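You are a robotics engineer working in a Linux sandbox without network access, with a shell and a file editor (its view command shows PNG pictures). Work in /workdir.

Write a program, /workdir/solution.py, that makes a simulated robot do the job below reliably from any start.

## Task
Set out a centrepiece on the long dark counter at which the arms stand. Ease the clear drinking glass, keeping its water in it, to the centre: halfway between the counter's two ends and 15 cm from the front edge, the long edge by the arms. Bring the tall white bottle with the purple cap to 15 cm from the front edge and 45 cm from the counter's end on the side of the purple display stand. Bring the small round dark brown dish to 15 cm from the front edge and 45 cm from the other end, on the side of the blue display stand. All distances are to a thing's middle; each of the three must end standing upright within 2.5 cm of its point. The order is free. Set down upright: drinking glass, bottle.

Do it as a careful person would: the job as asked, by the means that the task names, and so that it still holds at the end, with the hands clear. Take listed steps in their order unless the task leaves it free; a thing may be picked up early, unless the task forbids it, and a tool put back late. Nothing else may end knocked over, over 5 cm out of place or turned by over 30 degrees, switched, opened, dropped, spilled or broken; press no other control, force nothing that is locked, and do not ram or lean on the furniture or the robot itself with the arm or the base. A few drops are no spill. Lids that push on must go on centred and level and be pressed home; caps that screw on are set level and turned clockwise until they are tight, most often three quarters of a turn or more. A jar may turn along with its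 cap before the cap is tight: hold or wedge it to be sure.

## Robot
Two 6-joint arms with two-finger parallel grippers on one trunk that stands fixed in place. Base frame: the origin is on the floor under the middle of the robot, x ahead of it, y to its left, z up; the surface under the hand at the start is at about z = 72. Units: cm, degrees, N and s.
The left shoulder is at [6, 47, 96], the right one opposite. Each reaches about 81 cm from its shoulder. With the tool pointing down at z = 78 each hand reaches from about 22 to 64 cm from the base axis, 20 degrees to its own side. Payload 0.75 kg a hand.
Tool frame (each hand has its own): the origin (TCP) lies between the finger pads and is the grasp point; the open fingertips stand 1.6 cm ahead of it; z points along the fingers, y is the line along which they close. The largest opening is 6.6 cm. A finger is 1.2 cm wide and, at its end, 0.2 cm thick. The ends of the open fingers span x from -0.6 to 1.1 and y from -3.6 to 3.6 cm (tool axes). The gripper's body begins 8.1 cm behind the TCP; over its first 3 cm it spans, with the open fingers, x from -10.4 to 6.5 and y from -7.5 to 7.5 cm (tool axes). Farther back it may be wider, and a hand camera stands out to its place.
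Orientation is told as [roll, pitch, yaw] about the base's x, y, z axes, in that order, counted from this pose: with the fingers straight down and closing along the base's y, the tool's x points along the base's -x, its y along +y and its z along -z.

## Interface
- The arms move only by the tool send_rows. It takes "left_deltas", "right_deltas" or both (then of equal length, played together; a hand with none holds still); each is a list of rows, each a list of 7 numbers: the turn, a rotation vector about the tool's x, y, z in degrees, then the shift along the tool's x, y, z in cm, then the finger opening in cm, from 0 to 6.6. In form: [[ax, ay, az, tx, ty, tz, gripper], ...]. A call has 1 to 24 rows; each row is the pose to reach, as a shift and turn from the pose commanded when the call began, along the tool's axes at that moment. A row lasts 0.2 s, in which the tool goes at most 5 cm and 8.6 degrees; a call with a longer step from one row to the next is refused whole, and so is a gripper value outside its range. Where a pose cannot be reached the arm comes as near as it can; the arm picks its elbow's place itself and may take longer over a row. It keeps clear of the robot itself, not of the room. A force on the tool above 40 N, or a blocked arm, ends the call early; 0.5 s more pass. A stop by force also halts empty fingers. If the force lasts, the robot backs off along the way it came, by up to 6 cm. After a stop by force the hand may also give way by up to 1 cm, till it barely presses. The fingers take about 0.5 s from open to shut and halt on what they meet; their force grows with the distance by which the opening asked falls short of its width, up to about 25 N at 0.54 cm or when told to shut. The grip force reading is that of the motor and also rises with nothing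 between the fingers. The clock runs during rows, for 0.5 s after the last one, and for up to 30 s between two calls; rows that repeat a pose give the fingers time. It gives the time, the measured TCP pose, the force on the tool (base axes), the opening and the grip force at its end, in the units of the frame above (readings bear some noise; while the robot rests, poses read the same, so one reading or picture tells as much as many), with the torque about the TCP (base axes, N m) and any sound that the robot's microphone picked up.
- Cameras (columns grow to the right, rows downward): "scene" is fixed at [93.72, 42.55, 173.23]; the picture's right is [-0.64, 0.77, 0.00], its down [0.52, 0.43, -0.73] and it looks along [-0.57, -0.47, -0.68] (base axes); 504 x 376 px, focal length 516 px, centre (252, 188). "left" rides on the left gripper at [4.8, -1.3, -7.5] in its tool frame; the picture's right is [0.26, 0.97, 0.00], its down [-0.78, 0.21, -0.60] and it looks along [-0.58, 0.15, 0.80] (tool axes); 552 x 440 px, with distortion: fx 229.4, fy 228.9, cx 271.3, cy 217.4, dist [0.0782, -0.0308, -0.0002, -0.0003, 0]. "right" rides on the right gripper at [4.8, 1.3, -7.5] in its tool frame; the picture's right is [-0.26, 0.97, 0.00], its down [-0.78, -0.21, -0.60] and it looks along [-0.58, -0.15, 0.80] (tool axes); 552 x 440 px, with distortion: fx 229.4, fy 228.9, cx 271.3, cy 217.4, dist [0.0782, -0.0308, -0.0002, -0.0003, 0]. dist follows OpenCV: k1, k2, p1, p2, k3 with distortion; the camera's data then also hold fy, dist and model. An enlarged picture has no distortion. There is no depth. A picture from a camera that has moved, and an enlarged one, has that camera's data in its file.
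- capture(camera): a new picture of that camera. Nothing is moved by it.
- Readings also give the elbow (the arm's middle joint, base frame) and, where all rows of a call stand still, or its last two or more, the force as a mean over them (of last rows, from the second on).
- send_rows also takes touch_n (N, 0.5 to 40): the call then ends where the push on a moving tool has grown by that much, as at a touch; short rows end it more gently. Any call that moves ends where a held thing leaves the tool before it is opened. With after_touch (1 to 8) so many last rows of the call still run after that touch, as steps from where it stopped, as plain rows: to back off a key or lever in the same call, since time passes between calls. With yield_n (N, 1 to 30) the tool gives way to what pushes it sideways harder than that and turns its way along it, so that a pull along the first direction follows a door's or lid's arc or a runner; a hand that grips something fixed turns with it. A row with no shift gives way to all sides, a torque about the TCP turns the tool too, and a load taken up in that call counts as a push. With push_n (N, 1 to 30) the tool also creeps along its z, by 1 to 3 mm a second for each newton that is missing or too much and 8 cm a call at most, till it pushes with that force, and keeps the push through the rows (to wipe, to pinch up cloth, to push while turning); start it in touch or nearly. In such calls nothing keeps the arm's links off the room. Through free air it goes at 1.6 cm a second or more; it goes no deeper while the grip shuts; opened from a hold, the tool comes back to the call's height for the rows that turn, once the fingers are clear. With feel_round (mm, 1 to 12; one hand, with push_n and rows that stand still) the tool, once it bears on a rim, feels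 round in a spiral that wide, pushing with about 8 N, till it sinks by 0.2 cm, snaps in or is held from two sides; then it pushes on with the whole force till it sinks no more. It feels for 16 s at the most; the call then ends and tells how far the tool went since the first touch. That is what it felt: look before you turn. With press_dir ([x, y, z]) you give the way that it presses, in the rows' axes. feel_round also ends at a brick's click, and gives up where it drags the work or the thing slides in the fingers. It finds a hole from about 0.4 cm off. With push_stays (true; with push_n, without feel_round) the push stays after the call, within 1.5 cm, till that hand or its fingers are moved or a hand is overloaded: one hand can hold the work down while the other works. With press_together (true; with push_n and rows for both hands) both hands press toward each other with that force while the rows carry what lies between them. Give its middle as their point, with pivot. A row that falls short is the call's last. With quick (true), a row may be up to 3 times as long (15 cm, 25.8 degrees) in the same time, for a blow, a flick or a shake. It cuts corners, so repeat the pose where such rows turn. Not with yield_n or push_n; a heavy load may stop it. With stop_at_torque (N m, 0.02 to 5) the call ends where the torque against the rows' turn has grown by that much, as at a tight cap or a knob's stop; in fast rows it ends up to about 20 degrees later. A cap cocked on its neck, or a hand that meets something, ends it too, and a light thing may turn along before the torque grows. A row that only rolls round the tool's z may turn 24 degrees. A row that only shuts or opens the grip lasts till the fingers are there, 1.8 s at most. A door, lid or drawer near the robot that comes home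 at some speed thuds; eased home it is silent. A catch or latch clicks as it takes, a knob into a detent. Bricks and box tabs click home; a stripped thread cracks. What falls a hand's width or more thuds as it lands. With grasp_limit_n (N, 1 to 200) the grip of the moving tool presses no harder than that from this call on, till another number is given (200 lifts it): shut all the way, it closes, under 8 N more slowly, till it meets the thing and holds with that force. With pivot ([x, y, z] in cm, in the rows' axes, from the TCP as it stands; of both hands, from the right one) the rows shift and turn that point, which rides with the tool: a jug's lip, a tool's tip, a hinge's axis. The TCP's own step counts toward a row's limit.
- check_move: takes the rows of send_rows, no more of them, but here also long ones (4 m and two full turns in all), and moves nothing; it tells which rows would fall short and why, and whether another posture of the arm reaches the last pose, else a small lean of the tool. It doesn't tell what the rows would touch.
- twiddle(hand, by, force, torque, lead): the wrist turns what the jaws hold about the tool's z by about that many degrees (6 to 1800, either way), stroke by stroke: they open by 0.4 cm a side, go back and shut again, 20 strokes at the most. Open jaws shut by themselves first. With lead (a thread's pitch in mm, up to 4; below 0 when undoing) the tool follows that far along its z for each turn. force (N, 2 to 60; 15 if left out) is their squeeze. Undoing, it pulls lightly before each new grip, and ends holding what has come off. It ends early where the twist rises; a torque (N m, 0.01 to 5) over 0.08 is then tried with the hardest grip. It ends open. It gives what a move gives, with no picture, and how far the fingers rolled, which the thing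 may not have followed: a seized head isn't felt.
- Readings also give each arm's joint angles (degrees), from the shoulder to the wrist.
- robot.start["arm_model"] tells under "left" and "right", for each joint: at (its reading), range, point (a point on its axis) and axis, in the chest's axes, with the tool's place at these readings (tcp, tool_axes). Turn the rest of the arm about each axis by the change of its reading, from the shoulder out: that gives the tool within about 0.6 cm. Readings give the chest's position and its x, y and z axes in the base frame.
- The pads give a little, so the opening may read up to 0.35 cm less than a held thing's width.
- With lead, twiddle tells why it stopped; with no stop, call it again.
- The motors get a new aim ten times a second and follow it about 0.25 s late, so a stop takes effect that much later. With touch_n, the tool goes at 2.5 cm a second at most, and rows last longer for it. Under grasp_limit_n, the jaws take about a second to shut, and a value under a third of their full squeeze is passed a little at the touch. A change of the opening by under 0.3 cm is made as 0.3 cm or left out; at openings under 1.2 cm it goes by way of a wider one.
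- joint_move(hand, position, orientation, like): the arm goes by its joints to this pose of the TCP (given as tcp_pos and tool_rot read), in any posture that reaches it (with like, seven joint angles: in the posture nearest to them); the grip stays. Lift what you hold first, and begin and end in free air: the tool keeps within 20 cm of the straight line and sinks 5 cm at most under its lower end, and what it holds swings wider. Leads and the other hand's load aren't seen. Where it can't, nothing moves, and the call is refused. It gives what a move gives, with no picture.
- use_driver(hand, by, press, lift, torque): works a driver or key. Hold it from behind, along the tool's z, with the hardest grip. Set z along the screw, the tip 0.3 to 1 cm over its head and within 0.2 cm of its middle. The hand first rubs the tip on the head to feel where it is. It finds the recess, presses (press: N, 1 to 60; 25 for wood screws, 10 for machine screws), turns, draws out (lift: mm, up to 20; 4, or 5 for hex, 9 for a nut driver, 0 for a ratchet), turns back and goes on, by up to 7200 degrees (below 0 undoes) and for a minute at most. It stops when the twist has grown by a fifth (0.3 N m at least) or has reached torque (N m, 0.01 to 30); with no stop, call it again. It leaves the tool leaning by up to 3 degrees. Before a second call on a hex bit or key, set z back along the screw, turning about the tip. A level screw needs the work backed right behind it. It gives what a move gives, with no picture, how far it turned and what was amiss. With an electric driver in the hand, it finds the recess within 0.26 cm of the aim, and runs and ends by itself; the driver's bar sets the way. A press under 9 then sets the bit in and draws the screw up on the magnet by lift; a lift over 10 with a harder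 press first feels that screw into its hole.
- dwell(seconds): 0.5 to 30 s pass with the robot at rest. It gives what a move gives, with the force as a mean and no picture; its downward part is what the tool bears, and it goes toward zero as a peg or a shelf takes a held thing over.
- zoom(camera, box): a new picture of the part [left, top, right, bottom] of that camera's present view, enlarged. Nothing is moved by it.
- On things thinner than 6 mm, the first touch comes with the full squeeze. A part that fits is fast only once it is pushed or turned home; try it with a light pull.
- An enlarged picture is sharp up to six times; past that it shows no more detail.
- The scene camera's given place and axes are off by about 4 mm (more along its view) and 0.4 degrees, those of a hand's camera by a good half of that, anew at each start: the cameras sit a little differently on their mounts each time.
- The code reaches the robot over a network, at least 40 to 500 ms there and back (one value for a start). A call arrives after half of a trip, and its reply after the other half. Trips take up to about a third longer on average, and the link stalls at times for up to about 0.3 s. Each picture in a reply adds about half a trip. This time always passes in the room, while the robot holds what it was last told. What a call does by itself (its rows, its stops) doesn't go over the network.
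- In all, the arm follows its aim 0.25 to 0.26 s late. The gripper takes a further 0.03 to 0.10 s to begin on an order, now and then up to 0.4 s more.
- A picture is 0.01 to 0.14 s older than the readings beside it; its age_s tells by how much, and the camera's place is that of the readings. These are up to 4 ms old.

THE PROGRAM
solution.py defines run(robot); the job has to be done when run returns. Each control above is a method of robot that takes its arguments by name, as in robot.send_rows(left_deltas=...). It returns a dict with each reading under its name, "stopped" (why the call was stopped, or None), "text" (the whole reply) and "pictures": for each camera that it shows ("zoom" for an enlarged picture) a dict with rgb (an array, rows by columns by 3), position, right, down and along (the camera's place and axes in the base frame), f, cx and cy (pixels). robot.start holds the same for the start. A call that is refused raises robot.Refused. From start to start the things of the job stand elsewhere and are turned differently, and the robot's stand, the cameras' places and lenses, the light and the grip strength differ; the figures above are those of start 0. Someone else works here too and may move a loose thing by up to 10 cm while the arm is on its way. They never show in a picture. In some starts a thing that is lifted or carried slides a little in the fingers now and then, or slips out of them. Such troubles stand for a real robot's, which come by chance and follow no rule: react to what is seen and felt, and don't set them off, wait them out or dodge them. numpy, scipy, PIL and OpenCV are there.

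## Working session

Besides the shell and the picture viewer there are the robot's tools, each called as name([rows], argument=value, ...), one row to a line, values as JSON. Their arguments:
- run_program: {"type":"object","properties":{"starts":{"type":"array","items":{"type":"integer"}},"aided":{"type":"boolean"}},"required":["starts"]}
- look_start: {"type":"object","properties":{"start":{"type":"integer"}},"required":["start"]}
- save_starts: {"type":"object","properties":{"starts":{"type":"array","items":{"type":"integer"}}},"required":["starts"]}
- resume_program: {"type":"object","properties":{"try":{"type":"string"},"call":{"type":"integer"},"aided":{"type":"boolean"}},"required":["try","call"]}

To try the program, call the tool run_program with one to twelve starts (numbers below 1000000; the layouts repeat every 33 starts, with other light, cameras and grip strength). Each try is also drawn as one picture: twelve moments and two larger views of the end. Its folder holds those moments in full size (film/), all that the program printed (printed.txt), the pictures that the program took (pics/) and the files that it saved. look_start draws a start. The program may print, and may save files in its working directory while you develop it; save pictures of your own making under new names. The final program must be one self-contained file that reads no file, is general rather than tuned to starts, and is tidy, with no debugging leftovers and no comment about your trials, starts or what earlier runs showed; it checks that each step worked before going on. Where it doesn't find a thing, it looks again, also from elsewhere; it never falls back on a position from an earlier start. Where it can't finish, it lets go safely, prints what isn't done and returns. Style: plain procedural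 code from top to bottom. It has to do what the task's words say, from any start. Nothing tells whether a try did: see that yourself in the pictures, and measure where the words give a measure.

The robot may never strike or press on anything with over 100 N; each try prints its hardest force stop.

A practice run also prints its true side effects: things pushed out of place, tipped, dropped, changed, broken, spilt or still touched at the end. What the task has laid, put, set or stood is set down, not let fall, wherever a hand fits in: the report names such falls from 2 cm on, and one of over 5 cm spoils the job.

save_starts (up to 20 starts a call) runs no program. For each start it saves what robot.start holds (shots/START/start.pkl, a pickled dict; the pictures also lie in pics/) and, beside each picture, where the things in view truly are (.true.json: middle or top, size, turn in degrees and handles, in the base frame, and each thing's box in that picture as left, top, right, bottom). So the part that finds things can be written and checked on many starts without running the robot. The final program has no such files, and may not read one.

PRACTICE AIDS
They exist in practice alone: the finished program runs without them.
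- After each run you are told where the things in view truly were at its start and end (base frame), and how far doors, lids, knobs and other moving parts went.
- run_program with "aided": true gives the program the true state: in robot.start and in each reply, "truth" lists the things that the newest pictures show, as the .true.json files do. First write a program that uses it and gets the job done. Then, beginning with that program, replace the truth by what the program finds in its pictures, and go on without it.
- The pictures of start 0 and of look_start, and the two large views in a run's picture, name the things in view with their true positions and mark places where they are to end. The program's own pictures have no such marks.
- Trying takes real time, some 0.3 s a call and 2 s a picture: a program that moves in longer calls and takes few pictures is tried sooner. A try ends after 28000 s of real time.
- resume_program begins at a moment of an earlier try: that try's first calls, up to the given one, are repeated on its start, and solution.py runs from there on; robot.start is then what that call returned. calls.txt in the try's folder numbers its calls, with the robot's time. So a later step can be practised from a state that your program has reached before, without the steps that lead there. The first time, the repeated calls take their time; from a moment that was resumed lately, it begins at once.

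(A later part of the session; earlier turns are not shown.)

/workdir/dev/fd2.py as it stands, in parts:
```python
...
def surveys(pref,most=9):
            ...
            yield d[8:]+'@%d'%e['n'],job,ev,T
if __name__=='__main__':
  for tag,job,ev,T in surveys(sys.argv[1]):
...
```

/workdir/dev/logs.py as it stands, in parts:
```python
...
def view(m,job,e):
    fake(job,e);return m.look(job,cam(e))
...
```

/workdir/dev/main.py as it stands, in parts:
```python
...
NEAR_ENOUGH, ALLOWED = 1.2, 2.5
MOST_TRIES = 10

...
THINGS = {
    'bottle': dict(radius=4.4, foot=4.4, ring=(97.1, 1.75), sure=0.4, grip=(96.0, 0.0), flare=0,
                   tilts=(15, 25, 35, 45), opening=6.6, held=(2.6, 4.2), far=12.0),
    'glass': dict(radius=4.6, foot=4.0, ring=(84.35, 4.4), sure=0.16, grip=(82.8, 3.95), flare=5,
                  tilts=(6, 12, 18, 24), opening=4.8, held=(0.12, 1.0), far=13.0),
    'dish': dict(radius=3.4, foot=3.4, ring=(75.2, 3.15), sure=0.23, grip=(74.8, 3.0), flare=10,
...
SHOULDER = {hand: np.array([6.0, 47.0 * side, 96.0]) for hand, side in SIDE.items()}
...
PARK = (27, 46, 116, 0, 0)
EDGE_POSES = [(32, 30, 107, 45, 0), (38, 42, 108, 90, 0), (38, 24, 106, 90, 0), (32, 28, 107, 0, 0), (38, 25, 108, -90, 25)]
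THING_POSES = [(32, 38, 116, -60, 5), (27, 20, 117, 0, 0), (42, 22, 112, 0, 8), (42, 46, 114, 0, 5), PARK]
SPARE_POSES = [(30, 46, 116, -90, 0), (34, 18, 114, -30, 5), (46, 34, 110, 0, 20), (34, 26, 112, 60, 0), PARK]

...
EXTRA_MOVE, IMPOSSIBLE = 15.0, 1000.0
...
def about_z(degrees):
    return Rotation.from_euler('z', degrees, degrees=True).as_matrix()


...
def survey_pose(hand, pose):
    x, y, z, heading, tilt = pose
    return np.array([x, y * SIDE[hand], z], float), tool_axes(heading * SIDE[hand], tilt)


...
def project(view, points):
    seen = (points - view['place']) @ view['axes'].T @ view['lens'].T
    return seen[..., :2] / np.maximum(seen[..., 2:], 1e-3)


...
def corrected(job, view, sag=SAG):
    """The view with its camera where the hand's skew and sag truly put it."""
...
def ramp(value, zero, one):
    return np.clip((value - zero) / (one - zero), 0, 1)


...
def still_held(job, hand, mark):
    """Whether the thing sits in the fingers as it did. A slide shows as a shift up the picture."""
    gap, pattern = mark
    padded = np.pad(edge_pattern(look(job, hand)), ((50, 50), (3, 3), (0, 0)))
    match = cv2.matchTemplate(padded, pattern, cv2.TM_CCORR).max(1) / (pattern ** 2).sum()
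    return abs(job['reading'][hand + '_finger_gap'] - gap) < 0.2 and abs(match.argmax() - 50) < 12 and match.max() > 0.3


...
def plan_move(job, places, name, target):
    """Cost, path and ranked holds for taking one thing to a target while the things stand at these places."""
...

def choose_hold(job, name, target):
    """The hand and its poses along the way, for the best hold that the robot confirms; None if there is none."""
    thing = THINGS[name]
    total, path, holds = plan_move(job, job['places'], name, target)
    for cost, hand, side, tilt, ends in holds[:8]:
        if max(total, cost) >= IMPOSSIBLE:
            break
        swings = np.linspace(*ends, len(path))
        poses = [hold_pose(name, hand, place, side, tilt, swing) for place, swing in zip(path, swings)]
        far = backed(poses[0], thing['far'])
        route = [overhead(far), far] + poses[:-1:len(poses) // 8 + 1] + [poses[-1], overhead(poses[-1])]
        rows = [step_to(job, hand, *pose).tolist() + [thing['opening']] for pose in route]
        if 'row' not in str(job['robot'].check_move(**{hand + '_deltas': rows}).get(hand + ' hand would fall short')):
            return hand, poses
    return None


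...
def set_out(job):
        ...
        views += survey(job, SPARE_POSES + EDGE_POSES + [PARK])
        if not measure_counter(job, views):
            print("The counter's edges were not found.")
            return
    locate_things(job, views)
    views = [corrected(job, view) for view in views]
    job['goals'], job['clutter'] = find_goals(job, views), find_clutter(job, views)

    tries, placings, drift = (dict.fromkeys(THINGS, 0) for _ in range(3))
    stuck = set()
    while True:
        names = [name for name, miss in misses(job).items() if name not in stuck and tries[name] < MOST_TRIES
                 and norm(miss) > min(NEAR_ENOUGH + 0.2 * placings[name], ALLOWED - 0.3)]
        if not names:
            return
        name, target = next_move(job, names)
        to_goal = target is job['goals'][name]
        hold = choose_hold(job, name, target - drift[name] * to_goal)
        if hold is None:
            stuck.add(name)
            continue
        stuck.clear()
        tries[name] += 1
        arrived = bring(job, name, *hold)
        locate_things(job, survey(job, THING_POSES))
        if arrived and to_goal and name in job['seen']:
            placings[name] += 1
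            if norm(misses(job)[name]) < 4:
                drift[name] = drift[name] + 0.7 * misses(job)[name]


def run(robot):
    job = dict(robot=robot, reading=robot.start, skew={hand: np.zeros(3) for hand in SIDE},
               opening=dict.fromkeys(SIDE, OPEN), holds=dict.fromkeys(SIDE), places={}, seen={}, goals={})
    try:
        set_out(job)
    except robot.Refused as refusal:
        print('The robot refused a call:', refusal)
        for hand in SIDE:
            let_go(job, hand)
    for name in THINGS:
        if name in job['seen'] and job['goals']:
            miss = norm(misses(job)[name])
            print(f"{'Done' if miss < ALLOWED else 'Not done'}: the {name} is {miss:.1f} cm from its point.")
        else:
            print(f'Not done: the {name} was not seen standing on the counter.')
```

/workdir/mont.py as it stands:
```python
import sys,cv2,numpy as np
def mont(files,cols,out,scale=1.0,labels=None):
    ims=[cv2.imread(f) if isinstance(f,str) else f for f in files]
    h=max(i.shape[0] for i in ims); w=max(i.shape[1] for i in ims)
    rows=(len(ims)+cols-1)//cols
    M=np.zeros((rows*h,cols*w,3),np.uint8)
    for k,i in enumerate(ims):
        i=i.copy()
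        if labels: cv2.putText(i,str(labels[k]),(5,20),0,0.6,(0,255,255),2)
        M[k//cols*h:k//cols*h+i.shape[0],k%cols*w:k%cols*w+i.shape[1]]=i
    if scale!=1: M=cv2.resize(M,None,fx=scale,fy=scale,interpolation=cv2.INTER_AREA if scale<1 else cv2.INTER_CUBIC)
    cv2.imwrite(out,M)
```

```bash
cd /workdir/dev; cat cover.py; cat ../start0/pics/000_scene.json | head -c 900
```

```text
from ring2 import *
from base import ori
ALL=pickle.load(open('all005.pkl','rb'))
f,V,x,T=ALL[0]
v0=[v for v in V if v['cam']=='left'][0]
M=pickle.load(open(f,'rb'));r=M[0]['read'];Rt=Rot.from_euler('xyz',r['left_tool_rot'],degrees=True).as_matrix()@R0
Rc=v0['R0']@Rt; Cc=Rt.T@(v0['C0']-r['left_tcp_pos'])
def vis(p,yaw,tilt,G,z,rad,far):
    R=ori(yaw,tilt);v=dict(K=v0['K'],R=Rc@R.T,C=np.array(p)+R@Cc)
    a=np.arange(8)*np.pi/4
    P=np.dstack([G[:,None,0]+rad*np.cos(a),G[:,None,1]+rad*np.sin(a),np.full((len(G),8),z)])
    uv=project(v,P);ins=(uv>0).all(2)&(uv<[551,439]).all(2);uv=np.where(ins[...,None],uv,0).astype(int)
    s=(86-P[...,2])/(v['C'][2]-P[...,2]); hid=(s>0)&(P[...,0]+s*(v['C'][0]-P[...,0])<17.5)
    return ((ins&~hid&v0['ok'][uv[...,1],uv[...,0]]).mean(1)>0.74)&(np.linalg.norm(G-v['C'][:2],axis=1)<far*(v['C'][2]-z))
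Gb=np.mgrid[22:63:2.,-4:55:2.].reshape(2,-1).T;Gg=np.mgrid[22:72:2.,0:70:2.].reshape(2,-1).T
def cov(*a): return np.r_[vis(*a,Gb,97,1.8,2.5),vis(*a,Gg,84.4,4.4,1.6),vis(*a,Gg,75.2,3.2,1.6)]
C=[((x,y,z),yaw,t) for x in(24,30,38,45) for y in(12,20,28,36,46,54) for z in(108,116,122) for yaw in(-90,-60,-30,0,30,60) for t in(0,15,30)]
C=[c for c in C if 25<np.linalg.norm(np.array(c[0])-20*ori(*c[1:])[:,2]-SH['left'])<56 and c[0][2]-c[2]*0.4<117]
A=np.array([cov(*c) for c in C]).astype(float)
base=[((38,25,108),-90,25),((38,24,106),90,0),((38,42,108),90,0),((30,47,110),0,0)]
n0=sum(cov(*c).astype(float) for c in base);sel=[]
cost=lambda n:(0.3**n).mean(-1)
for k in range(4):
    sel.append(0)
    for it in range(3):
        for j in range(len(sel)):
            n=n0+sum(A[i] for m,i in enumerate(sel) if m!=j);sel[j]=cost(n+A).argmin()
    n=n0+A[sel].sum(0);a,b=len(Gb),len(Gb)+len(Gg)
    print([C[i] for i in sel],[(np.round((q==0).mean(),2),np.round((q<=1).mean(),2)) for q in (n[:a],n[a:b],n[b:])])
# base plate: triangulate from scene pictures is done by overlay
ims=[]
for i in (1,2,14,18):
    p=dict(pickle.load(open(f'../shots/{i}/start.pkl','rb'))['pictures']['scene'],cam='scene');v=mkview(p);im=(255*(v['rgb'][:,:,::-1]/255.)**0.6).astype(np.uint8).copy()
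    for xx,z,c in((17.5,82,(0,255,0)),(17.5,77,(0,0,255))):
        for y in range(-60,61,4): cv2.circle(im,tuple(project(v,[xx,y,z]).astype(int)),1,c)
    ims.append(im)
mont(ims,4,'../v/z.png')
{"position": [93.72, 42.55, 173.23], "right": [-0.6387, 0.7695, 0.0], "down": [0.5218, 0.4331, -0.7349], "along": [-0.5655, -0.4694, -0.6782], "f": 516.5, "cx": 252.0, "cy": 188.0, "age_s": 0.1}
```

```bash
cd /workdir/dev; cat > sv2.py <<'EOF'
from fd2 import *
sys.path.insert(0,'..')
from mont import mont
for tag,job,ev,T in surveys(sys.argv[1]):
    if not tag.endswith('@'+sys.argv[2]): continue
    ims=[]
    for x in ev[-11:]:
        v=m.corrected(job,view(m,job,x));im=np.clip(255*((np.exp(v['gray'])-12)/255)**.7,0,255).astype(np.uint8);im=np.dstack([im,im,np.where(v['usable']>0,im,np.minimum(im,195)+60)])
        for n in N:
            z,r=m.THINGS[n]['ring'];p=m.project(v,np.r_[T[n],z]+(r+.7)*m.about_z(np.arange(0,360,20))[:,:,0])
            for q in p:
                if np.abs(q).max()<3000: cv2.circle(im,tuple(q.astype(int)),1,(0,255,0),-1)
        ims.append(im)
    mont(ims,4,'../v/z.png',0.7,list(range(11)))
EOF
python sv2.py 008_start18 354
```

```text
(no output)
```

View /workdir/v/z.png

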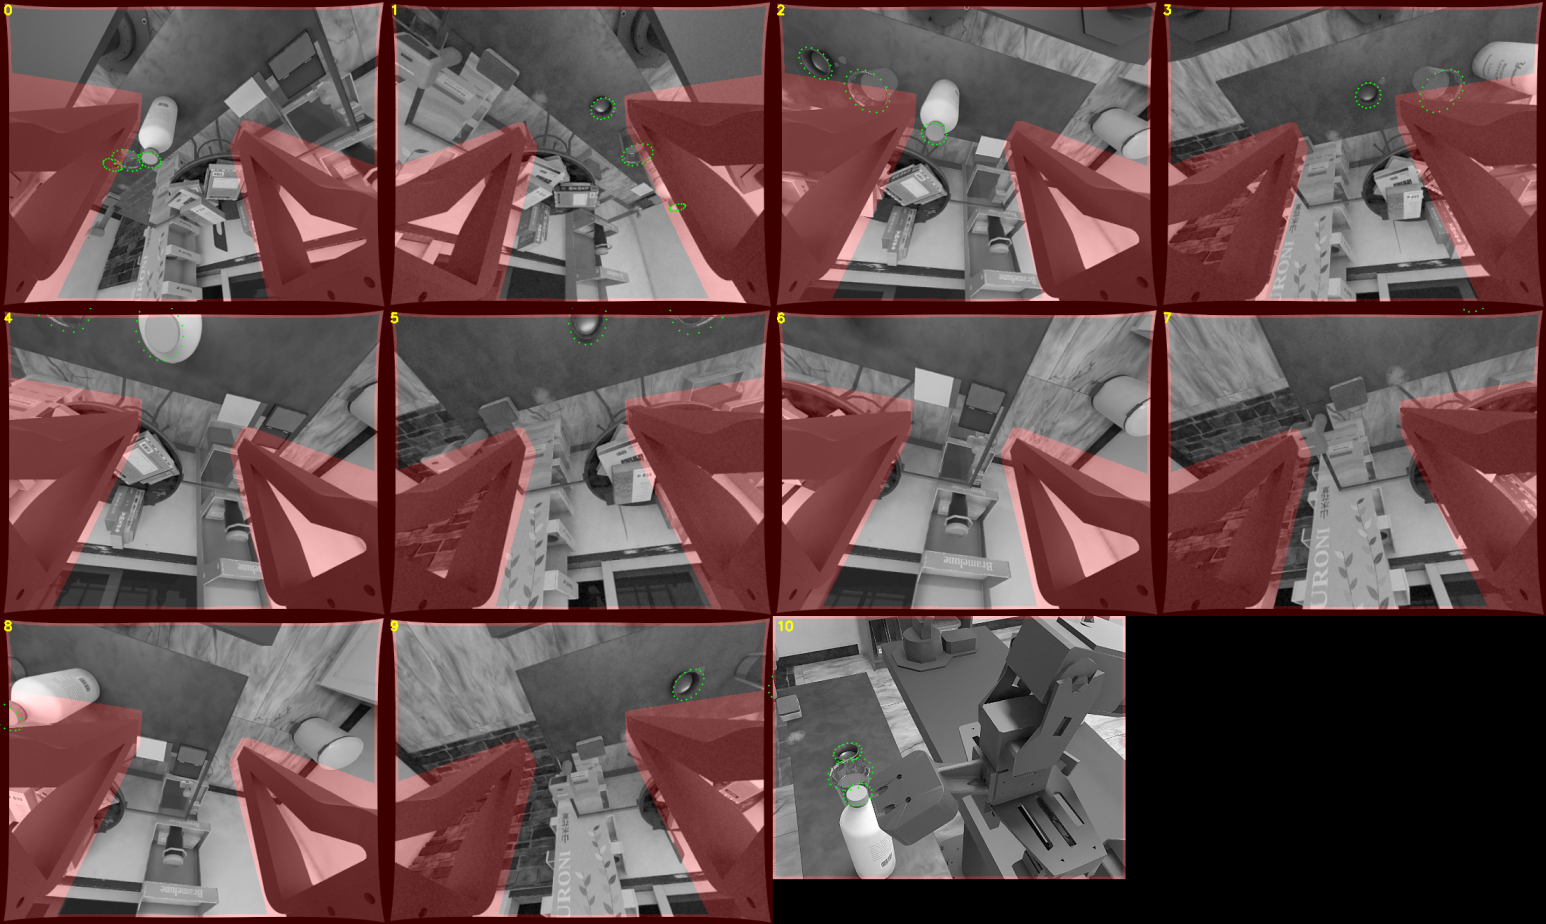

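```bash
cd /workdir/dev; cat > cover2.py <<'EOF'
from fd2 import *
tag,job,ev,T=next(surveys('008_start18'))
v0=view(m,job,ev[-3]);assert v0['camera']=='left'
tcp,ax=v0['hand'];Rc=v0['axes']@ax;Cc=ax.T@(v0['place']-tcp)
def weight(pose,G,name):
    p,R=m.survey_pose('left',pose);v=dict(v0,axes=Rc@R.T,place=p+R@Cc);z,rad=m.THINGS[name]['ring']
    a=np.arange(12)*np.pi/6
    P=np.dstack([G[:,None,0]+rad*np.cos(a),G[:,None,1]+rad*np.sin(a),np.full((len(G),12),z)])
    uv=m.project(v,P);ins=(uv>0).all(2)&(uv<[551,439]).all(2);uv=np.where(ins[...,None],uv,0).astype(int)
    s=(86-P[...,2])/(v['place'][2]-P[...,2]); hid=(s>0)&(P[...,0]+s*(v['place'][0]-P[...,0])<17.5)
    share=(ins&~hid&(v0['usable'][uv[...,1],uv[...,0]]>0)).mean(1)
    return m.ramp(share,.5,.8)*m.ramp(np.linalg.norm(G-v['place'][:2],axis=1)/(v['place'][2]-min(z,85)),1.6,.9)
def both(pose,G,name): return weight(pose,G,name)+weight(pose,G*[1,-1],name)
mg=lambda a:a.reshape(2,-1).T
ZONES=[('bottle',mg(np.mgrid[22:63:2.,-10:55:2.]),1),('glass',mg(np.mgrid[22:66:2.,0:68:2.]),1.5),('dish',mg(np.mgrid[22:66:2.,0:68:2.]),1),
       ('bottle',mg(np.mgrid[32:47:1.,5:20:1.]),1),('glass',mg(np.mgrid[32:47:1.,0:12:1.]),2),('dish',mg(np.mgrid[32:47:1.,15:29:1.]),.5)]
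W=np.concatenate([np.full(len(G),w/len(G)) for n,G,w in ZONES]);cuts=np.cumsum([len(G) for n,G,w in ZONES])[:-1]
cov=lambda pose:np.concatenate([both(pose,G,n) for n,G,w in ZONES])
rep=lambda n:' '.join('%.1f/%.1f'%(np.percentile(q,3),np.median(q)) for q in np.split(n,cuts))
if __name__=='__main__':
    cost=lambda n:(0.4**n)@W
    n=sum(cov(p) for p in m.THING_POSES);print('now',cost(n),rep(n))
    C=[(x,y,z,h,t) for x in range(24,48,3) for y in(18,21,25,30,38,46,54) for z in(111,114,117) for h in(-90,-60,-45,-30,-15,0,15,30,45,60) for t in(0,8,16,24)]
    def reach(c): p,R=m.survey_pose('left',c);return np.linalg.norm(p-20*R[:,2]-m.SHOULDER['left'])
    print([round(reach(p),1) for p in m.THING_POSES+m.SPARE_POSES+m.EDGE_POSES])
    C=[c for c in C if 25<reach(c)<56.5];A=np.array([cov(c) for c in C]);n0=cov(m.PARK)
    k=cost(n+A);print([(C[i],round(k[i],2),rep(n+A[i])) for i in k.argsort()[:4]])
    sel=[]
    for k in range(6):
        sel.append(0)
        for it in range(3):
            for j in range(len(sel)):
                n=n0+sum(A[i] for q,i in enumerate(sel) if q!=j);sel[j]=cost(n+A).argmin()
        n=n0+A[sel].sum(0);print([C[i] for i in sel],round(cost(n),2),rep(n))
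EOF
python cover2.py
```

```text
now 1.6153219459376016 0.0/2.0 0.6/2.5 1.3/3.3 0.0/1.6 0.0/1.6 3.0/3.6
[np.float64(47.8), np.float64(53.4), np.float64(54.9), np.float64(51.1), np.float64(45.2), np.float64(46.7), np.float64(54.1), np.float64(48.4), np.float64(50.2), np.float64(45.2), np.float64(43.9), np.float64(45.5), np.float64(49.5), np.float64(44.7), np.float64(46.0)]
[((24, 18, 117, -60, 0), np.float64(0.49), '1.0/2.8 1.0/3.1 2.0/4.1 2.0/3.1 2.0/3.5 4.6/5.6'), ((27, 18, 117, -60, 0), np.float64(0.49), '1.0/2.7 1.1/3.0 2.0/4.0 2.0/3.5 2.0/3.5 4.0/5.4'), ((24, 21, 117, -60, 0), np.float64(0.5), '1.0/2.7 1.0/3.1 2.0/4.1 1.9/3.3 2.0/3.5 4.4/5.5'), ((27, 21, 117, -60, 0), np.float64(0.51), '1.0/2.8 1.1/3.1 2.0/4.0 1.9/3.4 2.0/3.4 4.0/5.4')]
[(27, 18, 117, -60, 0)] 1.9 0.0/1.0 0.1/1.0 0.7/1.5 0.7/1.9 1.6/2.0 1.8/2.1
[(27, 25, 117, -60, 0), (33, 21, 117, -90, 0)] 0.95 0.3/1.6 0.5/1.6 1.0/2.3 2.4/3.4 3.1/3.9 3.3/3.9
[(24, 38, 117, -60, 0), (30, 18, 117, -60, 0), (33, 30, 117, -90, 0)] 0.55 0.8/2.0 0.8/2.0 1.0/3.1 2.5/4.6 3.8/5.0 4.4/4.9
[(27, 25, 117, -15, 0), (27, 38, 117, -60, 0), (27, 25, 117, -60, 0), (33, 30, 117, -90, 0)] 0.33 1.3/3.0 1.0/3.0 2.0/4.1 3.5/4.7 3.4/4.9 5.2/5.8
[(27, 30, 117, -15, 0), (27, 54, 117, -90, 0), (24, 30, 117, -60, 0), (30, 18, 117, -60, 0), (33, 25, 117, -90, 0)] 0.21 1.6/3.3 1.5/3.5 2.0/4.5 3.9/5.6 5.0/5.9 6.7/7.3
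[(27, 38, 117, -15, 0), (27, 54, 117, -90, 0), (24, 38, 117, -60, 0), (33, 21, 117, -45, 0), (39, 30, 117, -90, 0), (30, 21, 117, -90, 0)] 0.13 2.1/4.0 1.9/4.0 2.6/5.3 4.8/5.7 5.6/6.2 6.8/8.0
```

```bash
cd /workdir/dev; cp main.py main_v2.py; python - <<'EOF'
s=open('main.py').read()
def rep(a,b):
    global s
    assert s.count(a)==1,a
    s=s.replace(a,b)
rep("MOST_TRIES = 10","MOST_TRIES = 25")
rep("""THING_POSES = [(32, 38, 116, -60, 5), (27, 20, 117, 0, 0), (42, 22, 112, 0, 8), (42, 46, 114, 0, 5), PARK]
SPARE_POSES = [(30, 46, 116, -90, 0), (34, 18, 114, -30, 5), (46, 34, 110, 0, 20), (34, 26, 112, 60, 0), PARK]""",
"""THING_POSES = [(27, 54, 117, -90, 0), (33, 25, 117, -90, 0), (30, 19, 117, -60, 0), (24, 32, 117, -60, 0),
               (27, 30, 117, -15, 0), (42, 42, 114, 0, 5), PARK]
SPARE_POSES = [(38, 44, 116, -75, 0), (42, 22, 112, 0, 8), (46, 34, 110, 0, 20), (34, 26, 112, 60, 0),
               (27, 20, 117, 0, 0), PARK]""")
rep("abs(match.argmax() - 50) < 12","abs(match.argmax() - 50) < 16")
rep('''def choose_hold(job, name, target):
    """The hand and its poses along the way, for the best hold that the robot confirms; None if there is none."""
    thing = THINGS[name]
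    total, path, holds = plan_move(job, job['places'], name, target)
    for cost, hand, side, tilt, ends in holds[:8]:
        if max(total, cost) >= IMPOSSIBLE:
            break
''','''def choose_hold(job, name, target):
    """The hand and its poses along the way, for the best hold that the robot confirms; None if there is none.

    A hold ranks lower for each time it has been tried, so that a second attempt differs from the first.
    """
    thing, tried = THINGS[name], job['tried'][name]
    total, path, holds = plan_move(job, job['places'], name, target)
    holds.sort(key=lambda hold: hold[0] + 0.5 * tried.count(hold[1:4]))
    for cost, hand, side, tilt, ends in holds[:8]:
        if max(total, cost) >= IMPOSSIBLE:
            break
''')
rep('''.get(hand + ' hand would fall short')):
''','''.get(hand + ' hand would fall short')):
            tried.append((hand, side, tilt))
''')
rep('''    tries, placings, drift = (dict.fromkeys(THINGS, 0) for _ in range(3))
    stuck = set()
''','''    placings, drift, stuck = dict.fromkeys(THINGS, 0), dict.fromkeys(THINGS, 0), set()
''')
rep("if name not in stuck and tries[name] < MOST_TRIES","if name not in stuck and len(job['tried'][name]) < MOST_TRIES")
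rep("        tries[name] += 1\n","")
rep("places={}, seen={}, goals={})","tried={name: [] for name in THINGS},\n               places={}, seen={}, goals={})")
open('main.py','w').write(s)
EOF
cat > cover3.py <<'EOF'
from cover2 import *
n=sum(cov(p) for p in m.THING_POSES);print(rep(n));print(rep(sum(cov(p) for p in m.SPARE_POSES)))
for name in('glass','bottle'):
  for x in range(66,19,-6):
    G=np.array([[x,y] for y in range(0,70,4)],float);print(x,sum(both(p,G,name) for p in m.THING_POSES))
EOF
python cover3.py; cat main.py footer.py > ../solution.py
```

```text
1.9/3.6 1.8/4.0 3.0/5.2 4.0/5.5 4.8/5.8 6.7/7.6
0.3/2.0 0.6/2.9 1.0/4.0 0.2/1.6 1.0/1.7 3.0/4.2
66 [1.8 1.4 1.5 1.4 1.5 1.9 1.8 2.  2.7 4.2 3.1 3.1 3.1 3.1 2.8 1.7 0.5 0.5]
60 [2.5 2.5 2.2 2.4 2.6 2.5 2.3 2.9 2.9 4.6 4.  4.  3.7 3.6 3.3 1.8 1.7 0.9]
54 [3.6 3.8 3.7 3.8 4.3 3.5 3.4 3.3 3.9 4.6 4.7 4.  4.  4.  3.9 2.6 1.9 0.8]
48 [5.5 5.5 5.  5.4 6.9 6.8 6.  4.7 4.5 3.9 4.8 4.6 4.  4.  4.  3.5 2.3 1.2]
42 [5.9 5.9 5.8 5.6 5.4 6.1 5.8 6.  6.2 4.6 4.9 4.8 4.3 4.3 4.6 4.1 2.4 1.8]
36 [6.1 6.1 5.9 5.4 5.8 6.  5.7 5.5 4.9 3.8 4.  4.  4.6 4.1 4.  4.  3.1 2.1]
30 [4.  4.3 5.  5.2 6.4 6.4 6.4 5.8 4.1 4.  4.  4.  3.6 3.  3.  3.  2.  1.9]
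24 [3.5 3.9 3.7 3.9 4.7 5.4 4.4 4.2 3.6 3.6 3.6 3.  3.  3.  3.  2.6 2.  1.3]
66 [1.7 2.  1.4 1.4 0.9 1.9 1.8 0.7 1.3 2.3 2.3 2.3 2.3 1.6 1.6 1.1 0.5 0.4]
60 [2.4 2.4 2.1 2.5 2.3 2.2 2.2 2.  2.5 3.7 2.7 2.3 3.1 2.9 1.7 0.8 0.7 0.6]
54 [3.  3.8 3.7 3.5 3.4 2.9 2.5 3.3 3.1 4.3 3.  3.  3.3 2.6 2.  2.  0.9 0. ]
48 [5.4 5.4 4.6 4.2 3.9 4.8 4.6 3.9 3.2 3.4 3.1 3.  3.  2.8 2.  2.3 1.3 0.6]
42 [5.7 5.8 5.8 5.5 5.3 5.8 6.3 5.5 5.3 3.7 3.3 3.  3.  3.6 3.  2.  2.9 1.2]
36 [6.  6.  5.9 5.8 5.1 4.5 5.4 5.2 5.  3.  2.6 3.  5.  5.  3.6 3.  0.8 0. ]
30 [4.2 3.8 4.2 4.4 4.4 4.4 6.3 5.8 4.1 4.  4.  4.  3.  3.  3.  2.3 1.  1. ]
24 [2.3 1.9 2.3 3.3 3.3 3.9 4.3 4.2 3.6 4.  4.  3.  3.  3.  2.3 1.6 1.  1. ]
```

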